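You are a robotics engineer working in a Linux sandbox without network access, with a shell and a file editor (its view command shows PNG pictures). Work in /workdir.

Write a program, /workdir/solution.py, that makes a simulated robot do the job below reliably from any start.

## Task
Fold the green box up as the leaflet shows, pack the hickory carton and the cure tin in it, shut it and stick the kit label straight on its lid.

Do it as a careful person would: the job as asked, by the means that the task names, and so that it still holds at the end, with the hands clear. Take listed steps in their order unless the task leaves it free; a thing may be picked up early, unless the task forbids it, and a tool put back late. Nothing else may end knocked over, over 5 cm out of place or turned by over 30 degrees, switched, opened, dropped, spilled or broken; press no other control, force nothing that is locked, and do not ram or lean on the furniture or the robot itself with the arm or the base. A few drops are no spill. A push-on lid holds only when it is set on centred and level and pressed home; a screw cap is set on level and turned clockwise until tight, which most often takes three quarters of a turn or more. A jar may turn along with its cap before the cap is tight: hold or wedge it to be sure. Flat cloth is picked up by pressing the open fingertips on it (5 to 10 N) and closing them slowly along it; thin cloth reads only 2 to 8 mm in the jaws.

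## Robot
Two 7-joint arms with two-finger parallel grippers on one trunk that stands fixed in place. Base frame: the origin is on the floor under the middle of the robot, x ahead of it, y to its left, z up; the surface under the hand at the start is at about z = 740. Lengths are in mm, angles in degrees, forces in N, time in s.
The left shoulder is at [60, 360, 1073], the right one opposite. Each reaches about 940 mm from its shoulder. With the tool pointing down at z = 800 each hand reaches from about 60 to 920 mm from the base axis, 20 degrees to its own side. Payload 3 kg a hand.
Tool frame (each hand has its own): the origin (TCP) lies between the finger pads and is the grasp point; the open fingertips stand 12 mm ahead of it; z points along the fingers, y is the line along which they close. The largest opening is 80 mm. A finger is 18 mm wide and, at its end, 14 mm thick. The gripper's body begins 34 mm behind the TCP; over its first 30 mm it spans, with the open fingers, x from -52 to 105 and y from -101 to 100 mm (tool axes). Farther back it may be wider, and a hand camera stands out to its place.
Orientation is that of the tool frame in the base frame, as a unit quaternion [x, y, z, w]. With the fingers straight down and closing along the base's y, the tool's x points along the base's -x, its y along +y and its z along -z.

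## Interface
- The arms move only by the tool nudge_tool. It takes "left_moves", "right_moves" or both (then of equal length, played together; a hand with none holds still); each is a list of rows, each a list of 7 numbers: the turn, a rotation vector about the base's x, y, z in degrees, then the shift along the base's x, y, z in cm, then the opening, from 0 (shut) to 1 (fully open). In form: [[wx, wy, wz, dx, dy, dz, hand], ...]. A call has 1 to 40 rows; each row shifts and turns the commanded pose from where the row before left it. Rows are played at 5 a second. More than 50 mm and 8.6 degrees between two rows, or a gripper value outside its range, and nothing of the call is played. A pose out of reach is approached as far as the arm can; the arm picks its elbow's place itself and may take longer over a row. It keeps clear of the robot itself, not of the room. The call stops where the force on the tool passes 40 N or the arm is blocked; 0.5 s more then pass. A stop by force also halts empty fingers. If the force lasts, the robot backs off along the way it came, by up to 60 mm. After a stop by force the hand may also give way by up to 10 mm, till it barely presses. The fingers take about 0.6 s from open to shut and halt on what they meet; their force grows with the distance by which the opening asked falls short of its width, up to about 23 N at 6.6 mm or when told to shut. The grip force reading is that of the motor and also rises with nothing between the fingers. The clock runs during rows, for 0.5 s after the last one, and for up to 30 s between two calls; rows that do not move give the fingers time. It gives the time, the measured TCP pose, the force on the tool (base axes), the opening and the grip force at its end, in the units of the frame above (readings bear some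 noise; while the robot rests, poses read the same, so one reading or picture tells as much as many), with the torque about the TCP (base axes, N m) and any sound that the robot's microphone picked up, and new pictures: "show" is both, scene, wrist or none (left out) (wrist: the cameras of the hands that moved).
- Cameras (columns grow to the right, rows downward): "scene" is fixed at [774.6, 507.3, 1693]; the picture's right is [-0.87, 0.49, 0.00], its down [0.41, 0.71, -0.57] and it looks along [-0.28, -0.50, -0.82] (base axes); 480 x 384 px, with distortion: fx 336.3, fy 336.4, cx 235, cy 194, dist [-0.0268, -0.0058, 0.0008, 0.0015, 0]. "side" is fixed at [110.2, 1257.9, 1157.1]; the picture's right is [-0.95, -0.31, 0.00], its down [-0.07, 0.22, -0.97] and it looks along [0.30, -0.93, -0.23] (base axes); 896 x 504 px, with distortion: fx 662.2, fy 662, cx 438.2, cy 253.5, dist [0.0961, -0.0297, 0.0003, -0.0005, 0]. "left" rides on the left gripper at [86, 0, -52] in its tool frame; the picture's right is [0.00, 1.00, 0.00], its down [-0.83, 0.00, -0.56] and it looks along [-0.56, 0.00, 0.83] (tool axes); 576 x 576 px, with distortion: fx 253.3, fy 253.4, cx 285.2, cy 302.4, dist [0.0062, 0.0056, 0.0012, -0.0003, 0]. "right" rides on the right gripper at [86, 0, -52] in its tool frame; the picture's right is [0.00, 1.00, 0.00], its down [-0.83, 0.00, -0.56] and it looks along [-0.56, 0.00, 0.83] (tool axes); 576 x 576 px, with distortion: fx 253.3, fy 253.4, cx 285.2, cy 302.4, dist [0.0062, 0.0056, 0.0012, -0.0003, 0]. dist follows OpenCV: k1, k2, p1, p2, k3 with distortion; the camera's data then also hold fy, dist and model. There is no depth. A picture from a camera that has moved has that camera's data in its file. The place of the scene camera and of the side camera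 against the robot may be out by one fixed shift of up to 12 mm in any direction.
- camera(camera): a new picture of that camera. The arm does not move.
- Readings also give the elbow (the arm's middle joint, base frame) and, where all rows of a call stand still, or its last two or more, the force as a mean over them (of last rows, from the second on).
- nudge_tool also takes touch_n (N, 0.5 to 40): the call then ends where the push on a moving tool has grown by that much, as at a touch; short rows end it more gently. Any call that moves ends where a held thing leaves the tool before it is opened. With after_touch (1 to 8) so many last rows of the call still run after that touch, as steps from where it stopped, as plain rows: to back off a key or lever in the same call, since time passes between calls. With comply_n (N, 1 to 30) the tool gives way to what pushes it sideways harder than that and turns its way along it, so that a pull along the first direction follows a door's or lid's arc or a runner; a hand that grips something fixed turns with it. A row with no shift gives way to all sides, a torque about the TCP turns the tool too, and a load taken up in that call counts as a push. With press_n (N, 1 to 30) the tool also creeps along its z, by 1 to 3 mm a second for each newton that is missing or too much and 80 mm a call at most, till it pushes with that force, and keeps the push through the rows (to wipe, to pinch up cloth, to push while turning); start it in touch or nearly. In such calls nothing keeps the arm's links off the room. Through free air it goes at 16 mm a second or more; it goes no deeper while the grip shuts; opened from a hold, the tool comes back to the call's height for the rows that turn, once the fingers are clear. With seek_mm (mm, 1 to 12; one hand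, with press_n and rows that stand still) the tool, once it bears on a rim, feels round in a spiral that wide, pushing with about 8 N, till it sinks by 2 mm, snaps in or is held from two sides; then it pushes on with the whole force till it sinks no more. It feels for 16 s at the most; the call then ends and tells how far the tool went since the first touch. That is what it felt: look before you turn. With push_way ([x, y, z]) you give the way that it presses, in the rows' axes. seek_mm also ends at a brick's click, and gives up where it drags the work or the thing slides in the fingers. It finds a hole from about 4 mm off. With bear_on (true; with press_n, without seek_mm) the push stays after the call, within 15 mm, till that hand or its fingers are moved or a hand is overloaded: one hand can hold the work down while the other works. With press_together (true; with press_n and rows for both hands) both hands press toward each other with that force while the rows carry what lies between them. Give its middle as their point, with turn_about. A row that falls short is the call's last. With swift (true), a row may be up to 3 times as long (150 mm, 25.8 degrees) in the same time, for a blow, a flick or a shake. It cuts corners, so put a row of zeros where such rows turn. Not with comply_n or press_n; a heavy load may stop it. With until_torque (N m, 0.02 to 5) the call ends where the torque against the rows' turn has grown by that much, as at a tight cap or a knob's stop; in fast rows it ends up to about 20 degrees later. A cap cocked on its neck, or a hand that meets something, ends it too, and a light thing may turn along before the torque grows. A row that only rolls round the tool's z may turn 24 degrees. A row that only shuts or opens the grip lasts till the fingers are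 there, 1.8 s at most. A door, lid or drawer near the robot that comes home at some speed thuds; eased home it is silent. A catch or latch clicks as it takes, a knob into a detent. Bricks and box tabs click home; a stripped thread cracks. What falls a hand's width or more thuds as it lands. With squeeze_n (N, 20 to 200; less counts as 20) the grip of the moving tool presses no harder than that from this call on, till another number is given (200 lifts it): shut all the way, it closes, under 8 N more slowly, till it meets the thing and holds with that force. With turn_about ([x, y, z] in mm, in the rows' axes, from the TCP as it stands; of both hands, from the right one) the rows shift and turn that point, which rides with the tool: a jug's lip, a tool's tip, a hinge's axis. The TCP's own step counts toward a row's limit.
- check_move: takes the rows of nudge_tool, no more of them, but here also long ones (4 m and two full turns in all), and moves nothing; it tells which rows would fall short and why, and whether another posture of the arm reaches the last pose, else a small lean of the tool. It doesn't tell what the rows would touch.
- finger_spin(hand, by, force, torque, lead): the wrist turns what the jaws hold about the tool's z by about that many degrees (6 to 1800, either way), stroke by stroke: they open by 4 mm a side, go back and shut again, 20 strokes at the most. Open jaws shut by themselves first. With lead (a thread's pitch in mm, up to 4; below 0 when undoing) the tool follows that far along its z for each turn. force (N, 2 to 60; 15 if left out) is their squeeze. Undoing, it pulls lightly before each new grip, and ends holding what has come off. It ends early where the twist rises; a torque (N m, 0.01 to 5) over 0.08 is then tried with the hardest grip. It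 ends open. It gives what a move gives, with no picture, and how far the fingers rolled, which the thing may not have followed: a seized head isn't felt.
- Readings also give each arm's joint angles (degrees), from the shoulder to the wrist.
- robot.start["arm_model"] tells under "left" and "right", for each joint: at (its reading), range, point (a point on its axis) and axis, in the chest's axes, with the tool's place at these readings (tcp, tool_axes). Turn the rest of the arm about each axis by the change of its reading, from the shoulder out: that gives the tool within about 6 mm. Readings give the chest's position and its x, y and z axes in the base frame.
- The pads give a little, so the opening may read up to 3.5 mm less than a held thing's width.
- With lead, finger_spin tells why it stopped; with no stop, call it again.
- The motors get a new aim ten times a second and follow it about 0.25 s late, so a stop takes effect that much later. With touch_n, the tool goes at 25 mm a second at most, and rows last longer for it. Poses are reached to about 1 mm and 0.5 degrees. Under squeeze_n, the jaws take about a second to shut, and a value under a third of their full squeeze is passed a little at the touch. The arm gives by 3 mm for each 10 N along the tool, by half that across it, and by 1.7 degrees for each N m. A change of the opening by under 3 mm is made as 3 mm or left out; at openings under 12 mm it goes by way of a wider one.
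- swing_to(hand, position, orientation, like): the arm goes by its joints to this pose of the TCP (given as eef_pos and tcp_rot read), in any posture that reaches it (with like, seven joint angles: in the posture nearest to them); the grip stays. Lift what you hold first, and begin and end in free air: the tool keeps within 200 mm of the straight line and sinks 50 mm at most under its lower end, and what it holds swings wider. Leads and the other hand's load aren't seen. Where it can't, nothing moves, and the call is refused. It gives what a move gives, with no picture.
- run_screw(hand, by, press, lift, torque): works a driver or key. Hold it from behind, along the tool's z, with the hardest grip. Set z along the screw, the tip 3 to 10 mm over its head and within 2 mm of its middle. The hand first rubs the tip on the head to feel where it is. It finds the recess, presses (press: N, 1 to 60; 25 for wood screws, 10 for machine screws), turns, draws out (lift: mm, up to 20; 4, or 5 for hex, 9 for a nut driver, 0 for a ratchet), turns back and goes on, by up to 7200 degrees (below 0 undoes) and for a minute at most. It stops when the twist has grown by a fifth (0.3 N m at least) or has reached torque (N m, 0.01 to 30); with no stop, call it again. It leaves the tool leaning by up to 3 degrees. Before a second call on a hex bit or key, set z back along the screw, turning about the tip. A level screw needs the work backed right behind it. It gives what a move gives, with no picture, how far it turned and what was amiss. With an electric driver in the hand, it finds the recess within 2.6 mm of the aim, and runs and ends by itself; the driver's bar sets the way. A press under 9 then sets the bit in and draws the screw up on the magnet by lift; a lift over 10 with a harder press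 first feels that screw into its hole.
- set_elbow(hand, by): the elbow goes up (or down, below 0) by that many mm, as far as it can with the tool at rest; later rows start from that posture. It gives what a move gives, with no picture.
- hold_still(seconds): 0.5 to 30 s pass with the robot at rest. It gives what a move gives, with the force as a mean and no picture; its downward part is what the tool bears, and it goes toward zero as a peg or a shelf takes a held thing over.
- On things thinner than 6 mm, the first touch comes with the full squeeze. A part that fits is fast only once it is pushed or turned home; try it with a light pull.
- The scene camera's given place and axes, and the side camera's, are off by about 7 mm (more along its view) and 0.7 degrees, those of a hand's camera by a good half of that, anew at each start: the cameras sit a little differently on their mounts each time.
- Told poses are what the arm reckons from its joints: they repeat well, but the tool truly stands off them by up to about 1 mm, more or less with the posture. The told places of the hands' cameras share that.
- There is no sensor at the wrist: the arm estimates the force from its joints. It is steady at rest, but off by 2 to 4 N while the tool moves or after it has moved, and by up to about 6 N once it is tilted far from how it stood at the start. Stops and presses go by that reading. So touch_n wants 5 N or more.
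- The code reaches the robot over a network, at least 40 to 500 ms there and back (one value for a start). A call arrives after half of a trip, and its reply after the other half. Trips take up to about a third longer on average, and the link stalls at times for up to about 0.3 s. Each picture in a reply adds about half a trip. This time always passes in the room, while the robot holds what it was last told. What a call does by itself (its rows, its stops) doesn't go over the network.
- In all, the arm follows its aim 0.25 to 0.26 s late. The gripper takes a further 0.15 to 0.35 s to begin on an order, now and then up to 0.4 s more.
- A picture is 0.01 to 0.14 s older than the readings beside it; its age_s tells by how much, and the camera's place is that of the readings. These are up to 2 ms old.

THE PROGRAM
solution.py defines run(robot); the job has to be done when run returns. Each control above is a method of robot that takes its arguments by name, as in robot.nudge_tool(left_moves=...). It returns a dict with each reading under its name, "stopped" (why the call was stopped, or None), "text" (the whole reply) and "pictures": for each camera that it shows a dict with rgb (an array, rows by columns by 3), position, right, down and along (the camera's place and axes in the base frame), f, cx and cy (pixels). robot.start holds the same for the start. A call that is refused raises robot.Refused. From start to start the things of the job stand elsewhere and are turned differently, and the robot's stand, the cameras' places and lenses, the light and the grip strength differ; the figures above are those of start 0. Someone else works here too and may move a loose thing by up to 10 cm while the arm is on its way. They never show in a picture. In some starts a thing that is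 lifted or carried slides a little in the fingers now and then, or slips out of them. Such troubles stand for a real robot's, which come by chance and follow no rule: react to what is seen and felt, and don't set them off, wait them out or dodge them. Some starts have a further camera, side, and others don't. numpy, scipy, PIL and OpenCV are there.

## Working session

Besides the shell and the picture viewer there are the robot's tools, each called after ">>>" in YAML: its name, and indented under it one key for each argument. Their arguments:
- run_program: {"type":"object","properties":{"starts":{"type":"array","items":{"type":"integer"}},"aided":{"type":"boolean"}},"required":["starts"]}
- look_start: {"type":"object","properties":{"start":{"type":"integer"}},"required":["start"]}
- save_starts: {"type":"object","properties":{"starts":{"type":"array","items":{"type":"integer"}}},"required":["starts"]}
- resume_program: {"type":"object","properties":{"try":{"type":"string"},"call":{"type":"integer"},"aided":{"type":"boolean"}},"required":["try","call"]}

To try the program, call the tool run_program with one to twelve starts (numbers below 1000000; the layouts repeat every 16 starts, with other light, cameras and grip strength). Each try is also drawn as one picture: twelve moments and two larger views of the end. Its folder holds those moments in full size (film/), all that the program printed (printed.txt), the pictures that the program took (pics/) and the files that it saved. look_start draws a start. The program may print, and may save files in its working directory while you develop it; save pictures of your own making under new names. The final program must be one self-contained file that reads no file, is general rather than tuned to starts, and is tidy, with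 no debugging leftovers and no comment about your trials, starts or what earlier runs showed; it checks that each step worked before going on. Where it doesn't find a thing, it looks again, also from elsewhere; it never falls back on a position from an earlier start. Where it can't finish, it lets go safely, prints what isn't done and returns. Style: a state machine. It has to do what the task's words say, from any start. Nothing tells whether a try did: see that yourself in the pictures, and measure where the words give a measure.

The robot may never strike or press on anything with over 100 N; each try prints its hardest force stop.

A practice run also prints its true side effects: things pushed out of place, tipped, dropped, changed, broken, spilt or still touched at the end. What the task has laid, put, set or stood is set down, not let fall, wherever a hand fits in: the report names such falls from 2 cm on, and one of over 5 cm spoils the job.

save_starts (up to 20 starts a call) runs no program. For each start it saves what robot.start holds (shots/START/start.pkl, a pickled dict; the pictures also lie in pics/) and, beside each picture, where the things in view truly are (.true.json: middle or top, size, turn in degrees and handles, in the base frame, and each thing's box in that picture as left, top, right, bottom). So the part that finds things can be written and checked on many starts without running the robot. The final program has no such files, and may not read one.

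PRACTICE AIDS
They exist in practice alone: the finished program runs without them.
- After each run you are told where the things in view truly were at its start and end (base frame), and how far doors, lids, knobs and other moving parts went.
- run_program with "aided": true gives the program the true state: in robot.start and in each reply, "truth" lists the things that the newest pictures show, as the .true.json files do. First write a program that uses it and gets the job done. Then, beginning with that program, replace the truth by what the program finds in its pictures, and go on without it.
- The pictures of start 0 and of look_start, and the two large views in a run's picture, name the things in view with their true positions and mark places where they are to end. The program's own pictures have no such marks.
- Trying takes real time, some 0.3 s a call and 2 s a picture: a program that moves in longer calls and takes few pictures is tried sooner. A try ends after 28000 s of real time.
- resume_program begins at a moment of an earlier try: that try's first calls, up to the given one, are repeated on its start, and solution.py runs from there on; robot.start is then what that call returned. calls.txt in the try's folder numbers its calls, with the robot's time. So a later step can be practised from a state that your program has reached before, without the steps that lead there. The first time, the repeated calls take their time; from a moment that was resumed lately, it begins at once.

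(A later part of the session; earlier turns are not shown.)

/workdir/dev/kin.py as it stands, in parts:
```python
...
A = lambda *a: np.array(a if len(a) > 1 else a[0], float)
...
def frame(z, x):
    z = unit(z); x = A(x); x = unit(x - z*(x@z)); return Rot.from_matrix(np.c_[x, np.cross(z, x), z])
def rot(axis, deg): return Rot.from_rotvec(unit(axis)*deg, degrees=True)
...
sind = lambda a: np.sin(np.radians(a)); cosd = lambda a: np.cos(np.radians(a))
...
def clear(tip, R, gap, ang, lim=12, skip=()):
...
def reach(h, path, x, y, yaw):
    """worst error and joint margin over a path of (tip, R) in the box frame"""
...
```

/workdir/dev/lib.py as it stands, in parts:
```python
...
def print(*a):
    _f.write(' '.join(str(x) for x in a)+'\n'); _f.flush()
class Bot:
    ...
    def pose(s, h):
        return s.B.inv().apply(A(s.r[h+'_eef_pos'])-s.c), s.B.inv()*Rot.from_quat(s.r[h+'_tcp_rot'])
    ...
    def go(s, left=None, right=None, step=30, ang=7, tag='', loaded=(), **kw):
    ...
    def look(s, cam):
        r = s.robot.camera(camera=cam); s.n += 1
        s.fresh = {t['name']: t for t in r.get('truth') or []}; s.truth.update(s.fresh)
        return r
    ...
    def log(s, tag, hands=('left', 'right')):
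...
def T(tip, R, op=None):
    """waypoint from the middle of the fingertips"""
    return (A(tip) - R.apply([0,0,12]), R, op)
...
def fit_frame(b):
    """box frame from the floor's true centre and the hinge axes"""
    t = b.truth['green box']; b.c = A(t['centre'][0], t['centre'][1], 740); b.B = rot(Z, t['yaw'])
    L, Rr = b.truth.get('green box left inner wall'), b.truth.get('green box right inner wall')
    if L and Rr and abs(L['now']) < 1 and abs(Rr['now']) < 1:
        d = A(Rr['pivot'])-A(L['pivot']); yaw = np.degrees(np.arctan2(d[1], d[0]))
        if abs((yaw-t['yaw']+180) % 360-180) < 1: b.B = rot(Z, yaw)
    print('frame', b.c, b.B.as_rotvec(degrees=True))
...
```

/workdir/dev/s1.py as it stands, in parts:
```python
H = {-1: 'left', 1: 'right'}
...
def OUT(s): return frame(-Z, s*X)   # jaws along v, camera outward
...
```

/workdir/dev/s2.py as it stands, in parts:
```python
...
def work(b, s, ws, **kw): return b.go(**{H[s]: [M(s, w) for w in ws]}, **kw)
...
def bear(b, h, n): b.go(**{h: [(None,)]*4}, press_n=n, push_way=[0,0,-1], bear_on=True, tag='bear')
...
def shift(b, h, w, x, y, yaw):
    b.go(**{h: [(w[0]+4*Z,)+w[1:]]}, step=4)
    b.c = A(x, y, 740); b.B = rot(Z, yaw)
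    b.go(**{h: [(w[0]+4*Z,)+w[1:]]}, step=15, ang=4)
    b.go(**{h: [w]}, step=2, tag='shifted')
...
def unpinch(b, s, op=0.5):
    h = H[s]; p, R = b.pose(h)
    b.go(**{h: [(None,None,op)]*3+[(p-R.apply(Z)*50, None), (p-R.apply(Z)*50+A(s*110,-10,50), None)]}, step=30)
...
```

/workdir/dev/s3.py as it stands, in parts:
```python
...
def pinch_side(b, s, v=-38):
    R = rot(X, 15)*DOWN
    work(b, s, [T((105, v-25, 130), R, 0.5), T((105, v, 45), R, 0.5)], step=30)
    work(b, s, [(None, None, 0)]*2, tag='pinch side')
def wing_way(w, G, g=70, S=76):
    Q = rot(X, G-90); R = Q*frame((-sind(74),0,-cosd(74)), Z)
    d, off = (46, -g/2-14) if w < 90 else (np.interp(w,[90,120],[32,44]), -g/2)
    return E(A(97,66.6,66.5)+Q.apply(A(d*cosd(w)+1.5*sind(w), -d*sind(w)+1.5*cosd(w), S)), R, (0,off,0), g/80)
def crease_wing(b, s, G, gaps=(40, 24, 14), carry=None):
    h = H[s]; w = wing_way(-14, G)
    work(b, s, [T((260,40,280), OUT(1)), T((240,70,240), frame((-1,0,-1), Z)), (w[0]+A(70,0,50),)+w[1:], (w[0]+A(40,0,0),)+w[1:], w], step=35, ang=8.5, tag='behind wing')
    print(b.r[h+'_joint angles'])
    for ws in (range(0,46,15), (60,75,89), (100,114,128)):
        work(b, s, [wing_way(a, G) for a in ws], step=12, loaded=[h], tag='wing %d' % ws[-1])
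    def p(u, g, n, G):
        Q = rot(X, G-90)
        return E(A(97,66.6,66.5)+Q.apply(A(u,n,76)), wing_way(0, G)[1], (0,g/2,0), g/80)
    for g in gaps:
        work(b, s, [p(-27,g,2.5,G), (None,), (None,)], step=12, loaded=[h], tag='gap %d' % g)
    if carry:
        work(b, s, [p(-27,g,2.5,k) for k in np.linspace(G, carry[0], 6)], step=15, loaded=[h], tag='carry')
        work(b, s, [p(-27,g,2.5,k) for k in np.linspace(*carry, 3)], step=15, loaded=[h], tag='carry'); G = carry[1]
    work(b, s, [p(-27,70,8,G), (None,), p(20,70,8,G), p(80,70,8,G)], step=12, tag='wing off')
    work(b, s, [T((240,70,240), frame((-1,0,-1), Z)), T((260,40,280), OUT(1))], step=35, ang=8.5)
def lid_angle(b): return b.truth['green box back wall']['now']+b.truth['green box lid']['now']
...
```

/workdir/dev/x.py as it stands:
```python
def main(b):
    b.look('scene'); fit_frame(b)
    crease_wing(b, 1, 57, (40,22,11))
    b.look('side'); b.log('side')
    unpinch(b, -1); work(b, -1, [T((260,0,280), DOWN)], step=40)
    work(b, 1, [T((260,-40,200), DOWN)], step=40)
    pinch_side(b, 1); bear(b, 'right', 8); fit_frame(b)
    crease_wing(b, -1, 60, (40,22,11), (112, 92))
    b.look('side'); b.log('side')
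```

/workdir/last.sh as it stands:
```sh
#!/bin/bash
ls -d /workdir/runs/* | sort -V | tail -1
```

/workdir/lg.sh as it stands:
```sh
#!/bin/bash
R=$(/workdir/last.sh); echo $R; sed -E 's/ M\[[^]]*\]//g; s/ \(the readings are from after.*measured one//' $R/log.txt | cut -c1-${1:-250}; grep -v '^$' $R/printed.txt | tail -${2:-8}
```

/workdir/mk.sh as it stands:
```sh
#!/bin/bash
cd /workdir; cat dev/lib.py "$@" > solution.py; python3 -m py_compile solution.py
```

>>> resume_program:
  try: "053_start13"
  call: 193
  aided: true

```text
start 13: the program ran to its end; ended at 477 s after 2 calls; force stops 0; side effects: ck box left side is still touched; ck box left inner is still touched; picture: runs/054_start13/film.png
truly, at the start (base frame, mm): green box middle [557.0, 101.0, 741.0], turned -84.0 degrees; hickory carton middle [721.0, 413.0, 750.0], turned -80.0 degrees; green box inside top [561.0, 101.0, 743.0], turned -84.0 degrees; cure tin middle [501.0, 439.0, 750.0], turned 119.0 degrees; kit label middle [673.0, -256.0, 815.0], turned -63.0 degrees; green box right wall top middle [577.0, -75.0, 741.0], turned to 0.0 degrees (shut 90.0, open 0.0); green box right inner wall middle [581.0, -110.0, 741.0], turned to 0.0 degrees (shut 90.0, open 0.0); green box right outer wall middle [573.0, -40.0, 741.0], turned to 0.0 degrees (shut 90.0, open 0.0); green box right front ear middle [475.0, -44.0, 741.0], turned to -0.0 degrees (shut 90.0, open 0.0); green box right back ear middle [669.0, -23.0, 741.0], turned to 0.0 degrees (shut 90.0, open 0.0); label feeder middle [697.0, -245.0, 777.0], turned -63.0 degrees; green box front wall middle [459.0, 90.0, 741.0], turned to 0.0 degrees (shut 90.0, open 0.0); green box back wall middle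 [656.0, 111.0, 741.0], turned to -0.0 degrees (shut 90.0, open 0.0); green box left inner wall middle [534.0, 311.0, 741.0], turned to 0.0 degrees (shut 90.0, open 0.0); green box right lid wing middle [767.0, 2.0, 741.0], turned to 0.0 degrees (shut 90.0, open 0.0); green box left wall top middle [538.0, 276.0, 741.0], turned to 0.0 degrees (shut 90.0, open 0.0)
truly, at the end (base frame, mm): green box middle [502.0, 91.0, 741.0], turned -83.0 degrees; hickory carton middle [512.0, 51.0, 753.0], turned 7.0 degrees; green box inside top [506.0, 91.0, 743.0], turned -83.0 degrees; cure tin middle [513.0, 582.0, 750.0], turned 91.0 degrees; kit label middle [673.0, -256.0, 815.0], turned -63.0 degrees; green box left front ear middle [453.0, 191.0, 773.0], turned to 89.6 degrees (shut 90.0, open 0.0); green box left wall top middle [490.0, 195.0, 806.0], turned to 90.8 degrees (shut 90.0, open 0.0); green box left inner wall middle [490.0, 192.0, 774.0], turned to 89.6 degrees (shut 90.0, open 0.0); green box left outer wall middle [489.0, 199.0, 774.0], turned to 89.6 degrees (shut 90.0, open 0.0); green box left back ear middle [526.0, 200.0, 773.0], turned to 89.6 degrees (shut 90.0, open 0.0); green box front wall middle [436.0, 83.0, 774.0], turned to 89.8 degrees (shut 90.0, open 0.0); green box back wall middle [568.0, 99.0, 774.0], turned to 89.7 degrees (shut 90.0, open 0.0); green box left lid wing middle [590.0, 224.0, 862.0], turned to -1.4 degrees (shut 90.0, open 0.0); green box right lid wing middle [618.0, -18.0, 862.0], turned to 0.2 degrees (shut 90.0, open 0.0); green box lid middle [603.0, 103.0, 861.0], turned to -32.5 degrees (shut 90.0, open 0.0); green box right inner wall middle [514.0, -10.0, 775.0], turned to 89.9 degrees (shut 90.0, open 0.0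)
truly, parts that move: green box right wall top turns from 90 (shut) to 0 (open) degrees: 0 at the start, 0 to 89.5 on the way, 89.5 at the end; green box right inner wall turns from 90 (shut) to 0 (open) degrees: 0 at the start, 0 to 89.9 on the way, 89.9 at the end; green box right outer wall turns from 90 (shut) to 0 (open) degrees: 0 at the start, 0 to 0 on the way, 0 at the end; green box right front ear turns from 90 (shut) to 0 (open) degrees: -0 at the start, -0 to -0 on the way, -0 at the end; green box right back ear turns from 90 (shut) to 0 (open) degrees: 0 at the start, 0 to 0 on the way, 0 at the end; green box front wall turns from 90 (shut) to 0 (open) degrees: 0 at the start, 0 to 89.8 on the way, 89.8 at the end; green box back wall turns from 90 (shut) to 0 (open) degrees: -0 at the start, -0 to 89.7 on the way, 89.7 at the end; green box left inner wall turns from 90 (shut) to 0 (open) degrees: 0 at the start, 0 to 89.7 on the way, 89.6 at the end
```

```bash
cd /workdir; ./lg.sh
```

```text
/workdir/runs/054_start13
frame [502.0 91.0 740.0] [-0.0 -0.0 -83.0]
#2 behind wing t=477 | r[238.9 68.2 243.2] F[-1.8 -1.8 2.2] g48.2 STOP: short || right hand out of reach, approached as far as the arm can: row 25 (row 25: joint 2, 7 at its end (1 is at the shoulder); short by 3.0 mm and 7.0 degrees) ## F=90 B=90 li
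abort stopped
```

```bash
cd /workdir; cat > tmp/k3.py <<'EOF'
import sys; sys.path.insert(0,'/workdir/dev')
from kin import *
DOWN = frame(-Z, -Y); OUT = lambda s: frame(-Z, s*X)
def M(s, w):
    if s > 0: return w
    return (w[0]*A(-1,1,1), Rot.from_matrix(np.diag([-1,1,1])@w[1].as_matrix()@np.diag([1,-1,1])))
def wing(w, L, cam, g=70, G=90, S=76):
    Q = rot(X, G-90); R = Q*rot(Y,L)*OUT(cam)
    d, off = (46, -g/2-14) if w < 90 else (np.interp(w,[90,120],[32,44]), -g/2)
    p = A(97,66.6,66.5)+Q.apply(A(d*cosd(w)+1.5*sind(w), -d*sind(w)+1.5*cosd(w), S))
    return p-R.apply([0,-cam*off,0]), R
for cam in (1,-1):
 for L in (74,):
  for G in (57, 90, 112):
    for w in (0,89,128):
        t, R = wing(w, L, cam, G=G)
        ang = dict(F=90,B=90,RO=90,RT=90,RI=90,LO=90,LT=90,LI=90,RFe=90,LFe=90,RBe=90,LBe=90,Rw=w,lid=G-90,tuck=58)
        print(cam, L, G, w, t, clear(t, R, 70, ang, 15, ('Rw',)))
    for x,y,yaw in ((500,95,-85),(560,200,-90),(450,100,-90)):
        print('   ',x,y,yaw,[reach(h, [M(s, w) for w in [(A(260,40,280), rot(Z,-45*(1-cam))*OUT(1))]+[wing(w, L, cam, G=G) for w in (0,45,89,128)]], x,y,yaw) for h,s in (('left',-1),('right',1))])
EOF
python3 tmp/k3.py
```

```text
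1 74 57 0 [143.  150.3 102.7] []
1 74 57 89 [ 99.3 110.5 128.6] []
1 74 57 128 [ 71.1 107.5 130.6] ['body-lid 9', 'body-tuck 15', 'body-Rw 9', 'block-lid 13', 'block-tuck 12', 'block-Rw 15']
    500 95 -85 ['err0 m35(j4) wz226', 'err0 m47(j2) wz218']
    560 200 -90 ['err0 m39(j2) wz217', 'err0 m38(j2) wz210']
    450 100 -90 ['err0 m30(j4) wz229', 'err0 m38(j4) wz226']
1 74 90 0 [143.  117.1 142.5] []
1 74 90 89 [ 99.3  69.6 142.5] []
1 74 90 128 [ 71.1  66.  142.5] ['body-lid 9', 'body-tuck 15', 'body-Rw 9', 'block-lid 13', 'block-tuck 12', 'block-Rw 15']
    500 95 -85 ['err0 m35(j4) wz276', 'err0 m51(j4) wz270']
    560 200 -90 ['err0 m53(j4) wz269', 'err0 m53(j2) wz264']
    450 100 -90 ['err0 m30(j4) wz278', 'err0 m38(j4) wz276']
1 74 112 0 [143.   85.  155.9] []
1 74 112 89 [ 99.3  40.9 138.1] []
1 74 112 128 [ 71.1  37.6 136.7] ['body-lid 9', 'body-tuck 15', 'body-Rw 9', 'block-lid 13', 'block-tuck 12', 'block-Rw 15']
    500 95 -85 ['err0 m28(j7) wz272', 'err0 m34(j7) wz268']
    560 200 -90 ['err0 m35(j7) wz267', 'err0 m39(j7) wz264']
    450 100 -90 ['err0 m26(j7) wz273', 'err0 m28(j7) wz272']
-1 74 57 0 [143.  150.3 102.7] []
-1 74 57 89 [ 99.3 110.5 128.6] []
-1 74 57 128 [ 71.1 107.5 130.6] ['body-lid 8', 'body-tuck 15', 'body-Rw 8']
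    500 95 -85 ['err0 m35(j4) wz226', 'err0 m45(j7) wz219']
    560 200 -90 ['err0 m39(j2) wz217', 'err0 m37(j7) wz210']
    450 100 -90 ['err0 m30(j4) wz228', 'err0 m38(j4) wz226']
-1 74 90 0 [143.  117.1 142.5] []
-1 74 90 89 [ 99.3  69.6 142.5] []
-1 74 90 128 [ 71.1  66.  142.5] ['body-lid 8', 'body-tuck 15', 'body-Rw 8']
    500 95 -85 ['err0 m35(j4) wz276', 'err0 m51(j4) wz270']
    560 200 -90 ['err0 m53(j4) wz269', 'err0 m53(j2) wz264']
    450 100 -90 ['err0 m30(j4) wz277', 'err0 m38(j4) wz276']
-1 74 112 0 [143.   85.  155.9] []
-1 74 112 89 [ 99.3  40.9 138.1] []
-1 74 112 128 [ 71.1  37.6 136.7] ['body-lid 8', 'body-tuck 15', 'body-Rw 8']
    500 95 -85 ['err0 m35(j4) wz272', 'err0 m50(j4) wz268']
    560 200 -90 ['err0 m52(j4) wz267', 'err0 m52(j5) wz264']
    450 100 -90 ['err0 m30(j4) wz273', 'err0 m38(j4) wz272']
```

```bash
cd /workdir; python3 - <<'EOF'
s=open('dev/s3.py').read()
s=s.replace("R = Q*frame((-sind(74),0,-cosd(74)), Z)","R = Q*rot(Y, np.interp(w, [60,120], [55,74]))*OUT(1)").replace("R, (0,off,0), g/80)\ndef crease","R, (0,-off,0), g/80)\ndef crease")
s=s.replace("wing_way(0, G)[1], (0,g/2,0)","wing_way(128, G)[1], (0,-g/2,0)")
s=s.replace("[T((260,40,280), OUT(1)), T((240,70,240), frame((-1,0,-1), Z)), (w[0]","[T((260,40,280), OUT(1)), (w[0]")
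s=s.replace("[T((240,70,240), frame((-1,0,-1), Z)), T((260,40,280), OUT(1))]","[T((260,40,280), OUT(1))]")
open('dev/s3.py','w').write(s)
EOF
./mk.sh dev/s1.py dev/s2.py dev/s3.py dev/x.py
```

```text
(no output)
```

>>> resume_program:
  try: "053_start13"
  call: 193
  aided: true

```text
start 13: the program ran to its end; ended at 474 s after 2 calls; force stops 1, the hardest at 46 N; side effects: ck label feed is still touched; ck box left side is still touched; ck box left inner is still touched; picture: runs/055_start13/film.png
truly, at the start (base frame, mm): green box middle [557.0, 101.0, 741.0], turned -84.0 degrees; hickory carton middle [721.0, 413.0, 750.0], turned -80.0 degrees; green box inside top [561.0, 101.0, 743.0], turned -84.0 degrees; cure tin middle [501.0, 439.0, 750.0], turned 119.0 degrees; kit label middle [673.0, -256.0, 815.0], turned -63.0 degrees; green box right wall top middle [577.0, -75.0, 741.0], turned to 0.0 degrees (shut 90.0, open 0.0); green box right inner wall middle [581.0, -110.0, 741.0], turned to 0.0 degrees (shut 90.0, open 0.0); green box right outer wall middle [573.0, -40.0, 741.0], turned to 0.0 degrees (shut 90.0, open 0.0); green box right front ear middle [475.0, -44.0, 741.0], turned to -0.0 degrees (shut 90.0, open 0.0); green box right back ear middle [669.0, -23.0, 741.0], turned to 0.0 degrees (shut 90.0, open 0.0); label feeder middle [697.0, -245.0, 777.0], turned -63.0 degrees; green box front wall middle [459.0, 90.0, 741.0], turned to 0.0 degrees (shut 90.0, open 0.0); green box back wall middle [656.0, 111.0, 741.0], turned to -0.0 degrees (shut 90.0, open 0.0); green box left inner wall middle [534.0, 311.0, 741.0], turned to 0.0 degrees (shut 90.0, open 0.0); green box right lid wing middle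 [767.0, 2.0, 741.0], turned to 0.0 degrees (shut 90.0, open 0.0); green box left wall top middle [538.0, 276.0, 741.0], turned to 0.0 degrees (shut 90.0, open 0.0)
truly, at the end (base frame, mm): green box middle [502.0, 91.0, 742.0], turned -83.0 degrees; hickory carton middle [512.0, 51.0, 754.0], turned 7.0 degrees; cure tin middle [513.0, 582.0, 750.0], turned 91.0 degrees; kit label middle [673.0, -256.0, 815.0], turned -64.0 degrees; green box left front ear middle [454.0, 191.0, 773.0], turned to 89.6 degrees (shut 90.0, open 0.0); green box left wall top middle [490.0, 195.0, 806.0], turned to 90.8 degrees (shut 90.0, open 0.0); green box left inner wall middle [491.0, 192.0, 774.0], turned to 89.6 degrees (shut 90.0, open 0.0); green box left outer wall middle [490.0, 199.0, 774.0], turned to 89.7 degrees (shut 90.0, open 0.0); green box left back ear middle [527.0, 200.0, 773.0], turned to 89.6 degrees (shut 90.0, open 0.0); green box right lid wing middle [618.0, -18.0, 862.0], turned to 0.2 degrees (shut 90.0, open 0.0); green box front wall middle [436.0, 83.0, 774.0], turned to 89.8 degrees (shut 90.0, open 0.0); green box back wall middle [569.0, 99.0, 774.0], turned to 89.7 degrees (shut 90.0, open 0.0); green box left lid wing middle [591.0, 224.0, 862.0], turned to -1.4 degrees (shut 90.0, open 0.0); label feeder middle [696.0, -244.0, 777.0], turned -64.0 degrees; green box lid middle [604.0, 103.0, 861.0], turned to -32.4 degrees (shut 90.0, open 0.0); green box right wall top middle [514.0, -13.0, 807.0], turned to 89.4 degrees (shut 90.0, open 0.0)
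truly, parts that move: green box right wall top turns from 90 (shut) to 0 (open) degrees: 0 at the start, 0 to 89.4 on the way, 89.4 at the end; green box right inner wall turns from 90 (shut) to 0 (open) degrees: 0 at the start, 0 to 89.9 on the way, 89.9 at the end; green box right outer wall turns from 90 (shut) to 0 (open) degrees: 0 at the start, 0 to 0 on the way, 0 at the end; green box right front ear turns from 90 (shut) to 0 (open) degrees: -0 at the start, -0 to -0 on the way, -0 at the end; green box right back ear turns from 90 (shut) to 0 (open) degrees: 0 at the start, 0 to 89.6 on the way, 89.6 at the end; green box front wall turns from 90 (shut) to 0 (open) degrees: 0 at the start, 0 to 89.8 on the way, 89.8 at the end; green box back wall turns from 90 (shut) to 0 (open) degrees: -0 at the start, -0 to 89.7 on the way, 89.7 at the end; green box left inner wall turns from 90 (shut) to 0 (open) degrees: 0 at the start, 0 to 89.7 on the way, 89.6 at the end
```

```bash
cd /workdir; ./lg.sh
```

```text
/workdir/runs/055_start13
frame [502.0 91.0 740.0] [-0.0 -0.0 -83.0]
#2 behind wing t=474 | r[185.8 165.5 106.7] F[-3.6 -6.8 3.6] g70.2 STOP: stopped in row 16 (right hand): the force on the tool passed its limit at 46 N ## F=90 B=90 LFe=90 LBe=90 RBe=90 LO=90 LT=91 LI=90 box[0 1 2] y-83 t0
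abort stopped
```

```bash
cd /workdir; cat > dev/x.py <<'EOF'
def main(b):
    b.look('scene'); fit_frame(b)
    shift(b, 'left', b.pose('left')+(0,), 500, 200, -90); fit_frame(b); bear(b, 'left', 8)
    crease_wing(b, 1, 57, (40,22,11))
    b.look('side'); b.log('side')
    unpinch(b, -1); work(b, -1, [T((260,0,280), DOWN)], step=40)
    work(b, 1, [T((260,-40,200), DOWN)], step=40)
    pinch_side(b, 1); bear(b, 'right', 8); fit_frame(b)
    crease_wing(b, -1, 60, (40,22,11), (112, 92))
    b.look('side'); b.log('side')
EOF
./mk.sh dev/s1.py dev/s2.py dev/s3.py dev/x.py
```

```text
(no output)
```

>>> resume_program:
  try: "053_start13"
  call: 193
  aided: true

```text
start 13: the program ran to its end; ended at 536 s after 29 calls; force stops 1, the hardest at 56 N; side effects: ck box right side is still touched; ck box right inner is still touched; ck box left dust is still touched; picture: runs/056_start13/film.png
truly, at the start (base frame, mm): green box middle [557.0, 101.0, 741.0], turned -84.0 degrees; hickory carton middle [721.0, 413.0, 750.0], turned -80.0 degrees; green box inside top [561.0, 101.0, 743.0], turned -84.0 degrees; cure tin middle [501.0, 439.0, 750.0], turned 119.0 degrees; kit label middle [673.0, -256.0, 815.0], turned -63.0 degrees; green box right wall top middle [577.0, -75.0, 741.0], turned to 0.0 degrees (shut 90.0, open 0.0); green box right inner wall middle [581.0, -110.0, 741.0], turned to 0.0 degrees (shut 90.0, open 0.0); green box right outer wall middle [573.0, -40.0, 741.0], turned to 0.0 degrees (shut 90.0, open 0.0); green box right front ear middle [475.0, -44.0, 741.0], turned to -0.0 degrees (shut 90.0, open 0.0); green box right back ear middle [669.0, -23.0, 741.0], turned to 0.0 degrees (shut 90.0, open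 0.0); label feeder middle [697.0, -245.0, 777.0], turned -63.0 degrees; green box front wall middle [459.0, 90.0, 741.0], turned to 0.0 degrees (shut 90.0, open 0.0); green box back wall middle [656.0, 111.0, 741.0], turned to -0.0 degrees (shut 90.0, open 0.0); green box left inner wall middle [534.0, 311.0, 741.0], turned to 0.0 degrees (shut 90.0, open 0.0); green box right lid wing middle [767.0, 2.0, 741.0], turned to 0.0 degrees (shut 90.0, open 0.0); green box left wall top middle [538.0, 276.0, 741.0], turned to 0.0 degrees (shut 90.0, open 0.0)
truly, at the end (base frame, mm): green box middle [501.0, 199.0, 742.0], turned -91.0 degrees; hickory carton middle [499.0, 150.0, 754.0], turned -13.0 degrees; green box inside top [505.0, 198.0, 743.0], turned -91.0 degrees; cure tin middle [513.0, 582.0, 750.0], turned 91.0 degrees; kit label middle [673.0, -256.0, 815.0], turned -63.0 degrees; green box right front ear middle [463.0, 94.0, 773.0], turned to 89.6 degrees (shut 90.0, open 0.0); green box right wall top middle [500.0, 93.0, 807.0], turned to 89.4 degrees (shut 90.0, open 0.0); green box right inner wall middle [500.0, 97.0, 775.0], turned to 91.0 degrees (shut 90.0, open 0.0); green box right outer wall middle [500.0, 90.0, 774.0], turned to 89.6 degrees (shut 90.0, open 0.0); green box left lid wing middle [525.0, 315.0, 859.0], turned to 35.0 degrees (shut 90.0, open 0.0); green box lid middle [537.0, 198.0, 864.0], turned to 27.2 degrees (shut 90.0, open 0.0); green box right lid wing middle [532.0, 77.0, 864.0], turned to 6.4 degrees (shut 90.0, open 0.0); green box front wall middle [434.0, 199.0, 774.0], turned to 89.8 degrees (shut 90.0, open 0.0); green box left wall top middle [502.0, 304.0, 806.0], turned to 94.9 degrees (shut 90.0, open 0.0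); green box tuck flap middle [479.0, 199.0, 930.0], turned to 45.0 degrees (shut 90.0, open 0.0); green box left back ear middle [538.0, 303.0, 773.0], turned to 89.6 degrees (shut 90.0, open 0.0)
truly, parts that move: green box right wall top turns from 90 (shut) to 0 (open) degrees: 0 at the start, 0 to 89.5 on the way, 89.4 at the end; green box right inner wall turns from 90 (shut) to 0 (open) degrees: 0 at the start, 0 to 91 on the way, 91 at the end; green box right outer wall turns from 90 (shut) to 0 (open) degrees: 0 at the start, 0 to 90.4 on the way, 89.6 at the end; green box right front ear turns from 90 (shut) to 0 (open) degrees: -0 at the start, -0 to 89.6 on the way, 89.6 at the end; green box right back ear turns from 90 (shut) to 0 (open) degrees: 0 at the start, 0 to 90 on the way, 89.6 at the end; green box front wall turns from 90 (shut) to 0 (open) degrees: 0 at the start, 0 to 89.8 on the way, 89.8 at the end; green box back wall turns from 90 (shut) to 0 (open) degrees: -0 at the start, -0 to 91.2 on the way, 91.2 at the end; green box left inner wall turns from 90 (shut) to 0 (open) degrees: 0 at the start, 0 to 89.9 on the way, 89.8 at the end
```

```bash
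cd /workdir; ./lg.sh
```

```text
/workdir/runs/056_start13
frame [502.0 91.0 740.0] [-0.0 -0.0 -83.0]
#4 shifted t=477 | l[-104.8 -38.2 45.2] F[1.0 -0.2 -0.4] g9.6 ## F=90 B=90 lid=-32 LFe=90 LBe=90 LO=90 LT=90 RT=89 LI=90 RI=90 box[1 -1 2] y-91 t0
frame [499.0 199.0 740.0] [-0.0 -0.0 -91.0]
#5 bear t=478 | l[-105.3 -39.0 44.5] F[1.6 1.7 7.9] g9.6 ## F=90 B=90 lid=-32 LFe=90 LBe=90 LO=90 LT=90 RT=89 LI=90 RI=90 box[0 0 2] y-91 t0
#6 behind wing t=483 | r[140.8 159.9 97.3] F[-1.9 -4.9 0.7] g70.2 ## F=90 B=90 lid=-32 LFe=90 LBe=90 RBe=90 LO=90 LT=90 LI=90 box[-1 0 2] y-91 t0
[-2.3, 58.3, 33.8, 83.7, 42.0, 54.1, -82.5]
#7 wing 45 t=485 | r[130.7 123.0 121.4] F[-0.3 -2.6 0.6] g70.0 ## F=90 lid=-14 LFe=90 LBe=90 RBe=90 LO=90 LT=91 RT=89 LI=90 Rw=7 box[0 0 4] y-91 t1
#8 wing 89 t=487 | r[100.3 110.2 130.0] F[3.3 -3.9 0.7] g70.0 ## F=90 LFe=90 LBe=90 RBe=90 LO=90 LT=91 RT=89 LI=90 Rw=4 box[-2 1 3] y-90 t1
#9 wing 128 t=488 | r[78.0 110.2 133.0] F[11.4 -1.1 7.2] g70.0 ## F=90 LFe=90 LBe=90 RBe=90 LO=90 RO=90 LT=91 RT=89 LI=90 Rw=13 box[-12 17 7] y-81 t3
#10 gap 40 t=490 | r[69.5 93.3 140.7] F[-1.8 -3.3 2.1] g40.0 ## F=90 lid=15 LFe=90 LBe=90 RBe=90 LO=90 LT=91 RT=89 LI=90 Rw=8 box[-1 1 1] y-91 t0
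#11 gap 22 t=492 | r[69.4 101.1 135.7] F[0.7 -5.0 3.0] g22.0 ## F=90 lid=14 LFe=90 LBe=90 RBe=90 LO=90 LT=91 RT=89 LI=90 Rw=8 box[-1 1 2] y-91 t0
#12 gap 11 t=494 | r[69.9 105.7 132.9] F[-0.4 -4.9 3.9] g11.0 ## F=90 lid=14 LFe=90 LBe=90 RBe=90 LO=90 LT=91 RT=89 LI=90 Rw=8 box[-1 1 1] y-91 t0
#13 wing off t=497 | r[176.7 84.8 144.8] F[-1.3 -4.8 1.4] g69.6 ## F=90 B=91 LFe=90 LBe=90 RBe=90 LO=90 LT=91 RT=89 LI=90 Rw=7 box[0 1 1] y-91 t0
#15 side t=500 | l[-105.0 -39.4 43.3] F[-0.3 1.0 4.7] g9.6 | r[259.6 40.1 279.2] F[-0.7 0.7 0.2] g69.6 ## F=90 B=91 lid=4 tuck=56 LFe=90 LBe=90 LO=90 LT=91 LI=90 Rw=7 box[0 1 2] y-91 t0
#20 pinch side t=514 | r[105.4 -37.8 44.9] F[-2.1 1.2 1.4] g9.6 ## F=90 B=91 lid=4 tuck=56 LFe=90 RBe=90 RO=90 RT=90 LI=90 RI=91 Rw=7 box[0 1 2] y-91 t0
#21 bear t=516 | r[104.9 -37.8 44.9] F[-0.1 0.4 8.3] g9.6 ## F=90 B=91 lid=4 tuck=56 LFe=90 RBe=90 RO=90 RT=90 LI=90 RI=91 Rw=7 box[0 1 2] y-91 t0
frame [500.0 199.0 740.0] [-0.0 -0.0 -91.0]
#22 behind wing t=523 | l[-141.3 157.8 101.7] F[-2.1 -1.1 0.4] g69.6 ## F=90 B=91 lid=4 LBe=90 RBe=90 RO=90 LT=90 RT=90 RI=91 Rw=7 box[0 0 1] y-91 t0
[-9.3, 48.1, -4.9, 86.4, 49.1, 91.1, -109.9]
#23 wing 45 t=525 | l[-131.4 120.0 122.8] F[0.1 -0.3 0.1] g69.6 ## F=90 B=91 lid=4 LBe=90 RBe=90 RO=90 LT=90 RT=90 RI=91 Rw=7 box[0 0 1] y-91 t0
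#24 wing 89 t=527 | l[-102.7 107.5 131.6] F[-6.0 -0.1 2.1] g69.4 ## F=90 lid=6 LBe=90 RBe=90 LO=90 RO=90 LT=90 RT=90 RI=91 Lw=2 Rw=7 box[1 2 2] y-92 t0
#25 wing 128 t=528 | l[-81.7 106.3 135.5] F[-18.8 2.7 4.9] g68.4 ## F=90 LBe=90 RBe=90 LO=90 RO=90 LT=90 RT=90 LI=90 RI=91 Lw=12 Rw=7 box[11 17 6] y-100 t2
#26 gap 40 t=530 | l[-70.9 89.4 140.6] F[-2.1 0.8 -0.6] g40.2 ## F=90 lid=19 tuck=54 LBe=90 RBe=90 RO=90 LT=90 RT=89 RI=91 Lw=4 Rw=6 box[0 1 1] y-91 t0
#27 gap 22 t=531 | l[-70.9 97.5 136.4] F[-1.5 -2.0 1.0] g22.4 ## F=90 B=91 lid=18 LBe=90 RBe=90 RO=90 LT=90 RT=89 RI=91 Lw=3 Rw=6 box[0 1 1] y-91 t0
#28 gap 11 t=533 | l[-71.2 101.9 133.6] F[-1.8 -1.1 1.1] g11.2 ## F=90 B=91 lid=19 LBe=90 RBe=90 RO=90 LT=90 RT=89 RI=91 Lw=3 Rw=6 box[0 1 1] y-91 t0
#29 carry t=536 | l[-79.5 60.6 155.1] F[-3.7 -3.0 3.4] g11.2 STOP: stopped in row 10 (left hand): the force on the tool passed its limit at 56 N ## F=90 lid=27 tuck=45 LBe=90 RBe=90 RO=90 LT=95 RT=89 RI=91 Lw=35 Rw=6 box[0 1 2] y-91 t0
abort stopped
```

```bash
cd /workdir; cat >> dev/s3.py <<'EOF'
def TW(G, tau, op, u=45, d=36):
    return T(A(u,66.6,66.5)+rot(X,G).apply(129.4*Y)+rot(X,G+tau).apply(d*Y), rot(X,G+tau-90)*OUT(1), op)
def hold_tuck(b, s, G0, u=0):
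    a = TW(G0, 0, 0.8, u)
    work(b, s, [T((220,40,290), OUT(1), 0.8), (a[0]-a[1].apply(Z)*50,)+a[1:], a], step=35, tag='at tuck')
    work(b, s, [(None,None,0)]*2, tag='pinch tuck')
    work(b, s, [TW(k, 0, 0, u) for k in np.linspace(G0, 90, 3)[1:]], step=10, tag='upright')
    bear(b, H[s], 8)
def let_tuck(b, s):
    p, R = b.pose(H[s])
    b.go(**{H[s]: [(None,None,0.6)]*3+[(p-R.apply(Z)*50, None), (p-R.apply(Z)*50+A(s*220,0,10), None)]}, step=30, tag='let tuck')
def fold_tuck(b, s, u=0, top=106):
    h = H[s]
    way = lambda t: TW(90+(25-90)*t, top*t, 0, u)
    for t0 in (0, .25, .5, .75):
        work(b, s, [way(t0+k*.05) for k in range(1, 6)], step=20, loaded=[h], tag='tuck %.2f' % (t0+.25))
    work(b, s, [TW(25+(85-25)*t, top+(50-top)*min(1,t*1.3), 0, u) for t in np.linspace(0,1,9)[1:]], step=20, loaded=[h], tag='ease')
    let_tuck(b, s)
EOF
cat > dev/x.py <<'EOF'
def main(b):
    b.look('scene'); fit_frame(b)
    shift(b, 'left', b.pose('left')+(0,), 500, 200, -90); fit_frame(b)
    unpinch(b, -1)
    hold_tuck(b, -1, 98); fit_frame(b)
    crease_wing(b, 1, 90, (40,22,10))
    let_tuck(b, -1)
    hold_tuck(b, 1, 94); fit_frame(b)
    crease_wing(b, -1, 90, (40,22,10))
    b.look('side'); b.log('side')
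EOF
./mk.sh dev/s1.py dev/s2.py dev/s3.py dev/x.py
```

```text
(no output)
```

>>> resume_program:
  try: "052_start13"
  call: 184
  aided: true

```text
start 13: the program ran to its end; ended at 524 s after 33 calls; force stops 0; side effects: ck box flap is still touched; picture: runs/057_start13/film.png
truly, at the start (base frame, mm): green box middle [557.0, 101.0, 741.0], turned -84.0 degrees; hickory carton middle [721.0, 413.0, 750.0], turned -80.0 degrees; green box inside top [561.0, 101.0, 743.0], turned -84.0 degrees; cure tin middle [501.0, 439.0, 750.0], turned 119.0 degrees; kit label middle [673.0, -256.0, 815.0], turned -63.0 degrees; green box right wall top middle [577.0, -75.0, 741.0], turned to 0.0 degrees (shut 90.0, open 0.0); green box right inner wall middle [581.0, -110.0, 741.0], turned to 0.0 degrees (shut 90.0, open 0.0); green box right outer wall middle [573.0, -40.0, 741.0], turned to 0.0 degrees (shut 90.0, open 0.0); green box right front ear middle [475.0, -44.0, 741.0], turned to -0.0 degrees (shut 90.0, open 0.0); green box right back ear middle [669.0, -23.0, 741.0], turned to 0.0 degrees (shut 90.0, open 0.0); label feeder middle [697.0, -245.0, 777.0], turned -63.0 degrees; green box front wall middle [459.0, 90.0, 741.0], turned to 0.0 degrees (shut 90.0, open 0.0); green box back wall middle [656.0, 111.0, 741.0], turned to -0.0 degrees (shut 90.0, open 0.0); green box left inner wall middle [534.0, 311.0, 741.0], turned to 0.0 degrees (shut 90.0, open 0.0); green box right lid wing middle [767.0, 2.0, 741.0], turned to 0.0 degrees (shut 90.0, open 0.0); green box left wall top middle [538.0, 276.0, 741.0], turned to 0.0 degrees (shut 90.0, open 0.0)
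truly, at the end (base frame, mm): green box middle [514.0, 200.0, 746.0], turned -91.0 degrees; hickory carton middle [520.0, 159.0, 757.0], turned 0.0 degrees; green box inside top [518.0, 200.0, 747.0], turned -91.0 degrees; cure tin middle [513.0, 582.0, 750.0], turned 91.0 degrees; kit label middle [673.0, -256.0, 815.0], turned -63.0 degrees; green box tuck flap middle [570.0, 200.0, 964.0], turned to -6.1 degrees (shut 90.0, open 0.0); green box lid middle [578.0, 200.0, 871.0], turned to 10.5 degrees (shut 90.0, open 0.0); green box left lid wing middle [554.0, 297.0, 869.0], turned to 90.5 degrees (shut 90.0, open 0.0); green box right lid wing middle [554.0, 94.0, 870.0], turned to 68.4 degrees (shut 90.0, open 0.0); green box right wall top middle [517.0, 95.0, 811.0], turned to 89.4 degrees (shut 90.0, open 0.0); green box left wall top middle [519.0, 305.0, 811.0], turned to 89.3 degrees (shut 90.0, open 0.0); green box back wall middle [583.0, 200.0, 774.0], turned to 89.7 degrees (shut 90.0, open 0.0); green box front wall middle [450.0, 201.0, 782.0], turned to 89.8 degrees (shut 90.0, open 0.0); green box left back ear middle [554.0, 305.0, 775.0], turned to 89.6 degrees (shut 90.0, open 0.0); green box right inner wall middle [515.0, 99.0, 779.0], turned to 89.9 degrees (shut 90.0, open 0.0); green box left inner wall middle [517.0, 302.0, 779.0], turned to 90.0 degrees (shut 90.0, open 0.0)
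truly, parts that move: green box right wall top turns from 90 (shut) to 0 (open) degrees: 0 at the start, 0 to 89.5 on the way, 89.4 at the end; green box right inner wall turns from 90 (shut) to 0 (open) degrees: 0 at the start, 0 to 89.9 on the way, 89.9 at the end; green box right outer wall turns from 90 (shut) to 0 (open) degrees: 0 at the start, 0 to 89.6 on the way, 89.6 at the end; green box right front ear turns from 90 (shut) to 0 (open) degrees: -0 at the start, -0 to -0 on the way, -0 at the end; green box right back ear turns from 90 (shut) to 0 (open) degrees: 0 at the start, 0 to 0 on the way, 0 at the end; green box front wall turns from 90 (shut) to 0 (open) degrees: 0 at the start, 0 to 89.8 on the way, 89.8 at the end; green box back wall turns from 90 (shut) to 0 (open) degrees: -0 at the start, -0 to 89.7 on the way, 89.7 at the end; green box left inner wall turns from 90 (shut) to 0 (open) degrees: 0 at the start, 0 to 90.1 on the way, 90 at the end
```

```bash
cd /workdir; ./lg.sh
```

```text
/workdir/runs/057_start13
frame [502.0 91.0 740.0] [-0.0 -0.0 -84.0]
#4 shifted t=454 | l[-104.4 -39.7 45.0] F[-0.3 0.7 0.8] g9.6 ## F=90 B=89 lid=9 LFe=90 LBe=90 LO=90 LT=90 RT=90 LI=90 RI=90 box[1 0 2] y-90 t0
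frame [500.0 199.0 740.0] [-0.0 -0.0 -90.0]
#6 at tuck t=463 | l[-0.9 43.4 230.1] F[1.0 1.2 1.8] g63.6 ## F=90 B=89 lid=9 LBe=90 LT=89 RT=90 LI=90 RI=90 box[-1 1 1] y-90 t0
#7 pinch tuck t=465 | l[-0.9 43.5 229.9] F[1.0 1.4 1.3] g2.8 ## F=90 B=89 lid=9 LBe=90 LT=89 RT=90 LI=90 RI=90 box[-1 1 1] y-90 t0
#8 upright t=467 | l[0.3 66.3 231.2] F[0.3 -0.4 -0.6] g2.8 ## F=90 B=89 lid=6 tuck=-2 LBe=90 LT=89 RT=90 LI=90 RI=90 box[0 3 5] y-90 t3
#9 bear t=469 | l[0.7 67.2 231.1] F[0.3 -0.6 7.6] g2.8 ## F=90 B=89 lid=7 tuck=-2 LBe=90 LT=89 RT=90 LI=90 RI=90 box[0 3 5] y-90 t3
frame [503.0 199.0 740.0] [-0.0 -0.0 -90.0]
#10 behind wing t=474 | r[142.1 128.4 143.2] F[-1.6 -2.1 0.7] g70.0 ## B=89 lid=8 tuck=-3 LBe=90 RO=90 LT=89 RT=89 LI=90 RI=90 box[0 1 6] y-90 t4
[-9.6, 45.6, 45.4, 105.6, 51.6, 25.7, -114.9]
#11 wing 45 t=476 | r[131.6 84.7 142.4] F[-0.1 -3.1 0.0] g69.6 ## F=90 B=89 lid=6 tuck=-2 LBe=90 RO=90 LT=89 RT=89 RI=90 Rw=44 box[-2 -1 4] y-91 t3
#12 wing 89 t=478 | r[100.1 69.2 143.3] F[1.1 -4.0 2.2] g70.0 ## F=90 B=89 lid=6 tuck=-2 LBe=90 RO=90 LT=89 RT=89 RI=90 Rw=92 box[-2 -1 5] y-91 t3
#13 wing 128 t=480 | r[71.7 66.2 142.7] F[0.7 -4.3 1.9] g70.0 ## F=90 B=89 lid=8 tuck=-2 LBe=90 RO=90 LT=89 RT=89 RI=90 Rw=130 box[-1 -2 7] y-91 t4
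#14 gap 40 t=482 | r[69.2 48.7 142.8] F[-2.1 -5.5 2.1] g52.6 ## F=90 B=89 lid=8 tuck=-2 RO=90 LT=89 RT=89 LI=90 RI=90 Rw=117 box[2 4 5] y-88 t3
#15 gap 22 t=483 | r[68.6 56.2 142.7] F[-4.4 -9.6 2.8] g52.0 ## F=90 B=89 lid=6 tuck=-2 RO=90 LT=89 RT=89 LI=90 RI=90 Rw=120 box[6 10 3] y-85 t1
#16 gap 10 t=485 | r[68.1 61.7 142.5] F[-5.4 -9.4 1.9] g51.6 ## F=90 B=89 lid=5 RO=90 LT=89 RT=89 LI=90 RI=90 Rw=123 box[8 13 2] y-82 t0
#17 wing off t=488 | r[179.5 41.9 143.1] F[-1.2 -4.4 1.4] g69.6 ## B=90 lid=7 tuck=-6 LBe=90 RO=90 LT=89 RT=89 LI=90 RI=90 Rw=68 box[0 13 2] y-90 t0
#19 let tuck t=495 | l[-219.6 63.0 287.0] F[2.5 0.8 1.2] g48.0 ## lid=8 LFe=90 LBe=90 LO=90 RO=90 LT=89 RT=89 LI=90 Rw=68 box[0 12 1] y-90 t0
#20 at tuck t=498 | r[0.3 54.6 231.6] F[-0.7 1.8 -0.6] g63.6 ## F=90 B=90 lid=8 LBe=90 LT=89 RT=89 LI=90 RI=90 Rw=68 box[0 12 1] y-90 t0
#21 pinch tuck t=500 | r[0.5 54.6 231.6] F[-0.8 1.4 -0.6] g2.8 ## F=90 B=90 lid=10 tuck=-5 LBe=90 LT=89 RT=89 LI=90 RI=90 Rw=68 box[0 12 1] y-90 t0
#22 upright t=501 | r[-0.3 66.1 232.8] F[0.9 -0.0 1.9] g2.8 ## F=90 B=90 lid=6 tuck=-5 LBe=90 LT=89 RT=89 LI=90 RI=90 Rw=68 box[-1 10 2] y-90 t1
#23 bear t=503 | r[-0.4 66.4 232.8] F[0.4 0.3 9.2] g2.8 ## B=90 lid=6 tuck=-5 LBe=90 RO=90 LT=89 RT=89 LI=90 RI=90 Rw=68 box[-1 10 2] y-90 t1
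frame [513.0 200.0 740.0] [-0.0 -0.0 -90.0]
#24 behind wing t=507 | l[-140.9 128.3 142.8] F[-1.5 -2.2 -0.9] g70.0 ## B=90 lid=7 tuck=-5 LFe=90 LBe=90 LO=90 LT=89 RT=89 LI=90 Rw=68 box[0 0 3] y-90 t2
[8.6, 32.5, -24.8, 109.6, 67.4, 79.9, -143.0]
#25 wing 45 t=509 | l[-131.4 84.0 142.6] F[-2.7 0.8 -3.3] g69.6 ## B=90 lid=5 tuck=-4 LFe=90 LBe=90 LO=90 LT=89 RT=89 LI=90 Lw=42 Rw=68 box[0 0 2] y-90 t0
#26 wing 89 t=511 | l[-100.2 69.7 143.0] F[-4.8 0.3 -0.8] g70.0 ## F=90 B=90 lid=6 tuck=-4 LFe=90 LBe=90 LO=90 LT=89 LI=90 Lw=94 Rw=68 box[0 0 3] y-90 t1
#27 wing 128 t=512 | l[-71.4 66.0 142.5] F[-4.2 -2.9 -0.9] g70.4 ## F=90 B=90 lid=8 tuck=-4 LFe=90 LBe=90 LO=90 LT=89 LI=90 Lw=134 Rw=68 box[0 0 5] y-90 t3
#28 gap 40 t=514 | l[-70.9 49.2 142.7] F[-0.9 -1.9 -2.2] g40.6 ## F=90 B=90 lid=9 tuck=-5 LFe=90 LBe=90 LO=90 LT=89 LI=90 Lw=133 Rw=68 box[0 0 5] y-90 t3
#29 gap 22 t=516 | l[-70.0 57.8 142.7] F[-1.7 -4.4 -2.1] g22.0 ## F=90 B=90 lid=9 tuck=-5 LFe=90 LBe=90 LO=90 LT=89 LI=90 Lw=153 Rw=68 box[0 1 5] y-91 t3
#30 gap 10 t=517 | l[-69.6 64.1 142.6] F[-0.9 -5.1 -2.0] g10.4 ## F=90 B=90 lid=11 tuck=-5 LFe=90 LBe=90 LO=90 LT=89 LI=90 Lw=172 Rw=68 box[0 1 7] y-91 t5
#31 wing off t=521 | l[-177.0 39.5 142.4] F[-0.0 -0.7 -1.9] g70.0 ## B=90 lid=11 tuck=-6 LFe=90 LBe=90 LO=90 LT=89 RT=89 LI=90 Lw=90 Rw=68 box[0 1 6] y-91 t4
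#33 side t=523 | l[-260.7 40.6 280.7] F[1.5 1.7 1.3] g70.0 | r[0.3 56.7 232.1] F[-0.2 0.3 8.1] g2.8 ## F=90 B=90 lid=10 tuck=-6 LBe=90 LT=89 RT=89 LI=90 RI=90 Lw=90 Rw=68 box[0 1 6] y-91 t4
```

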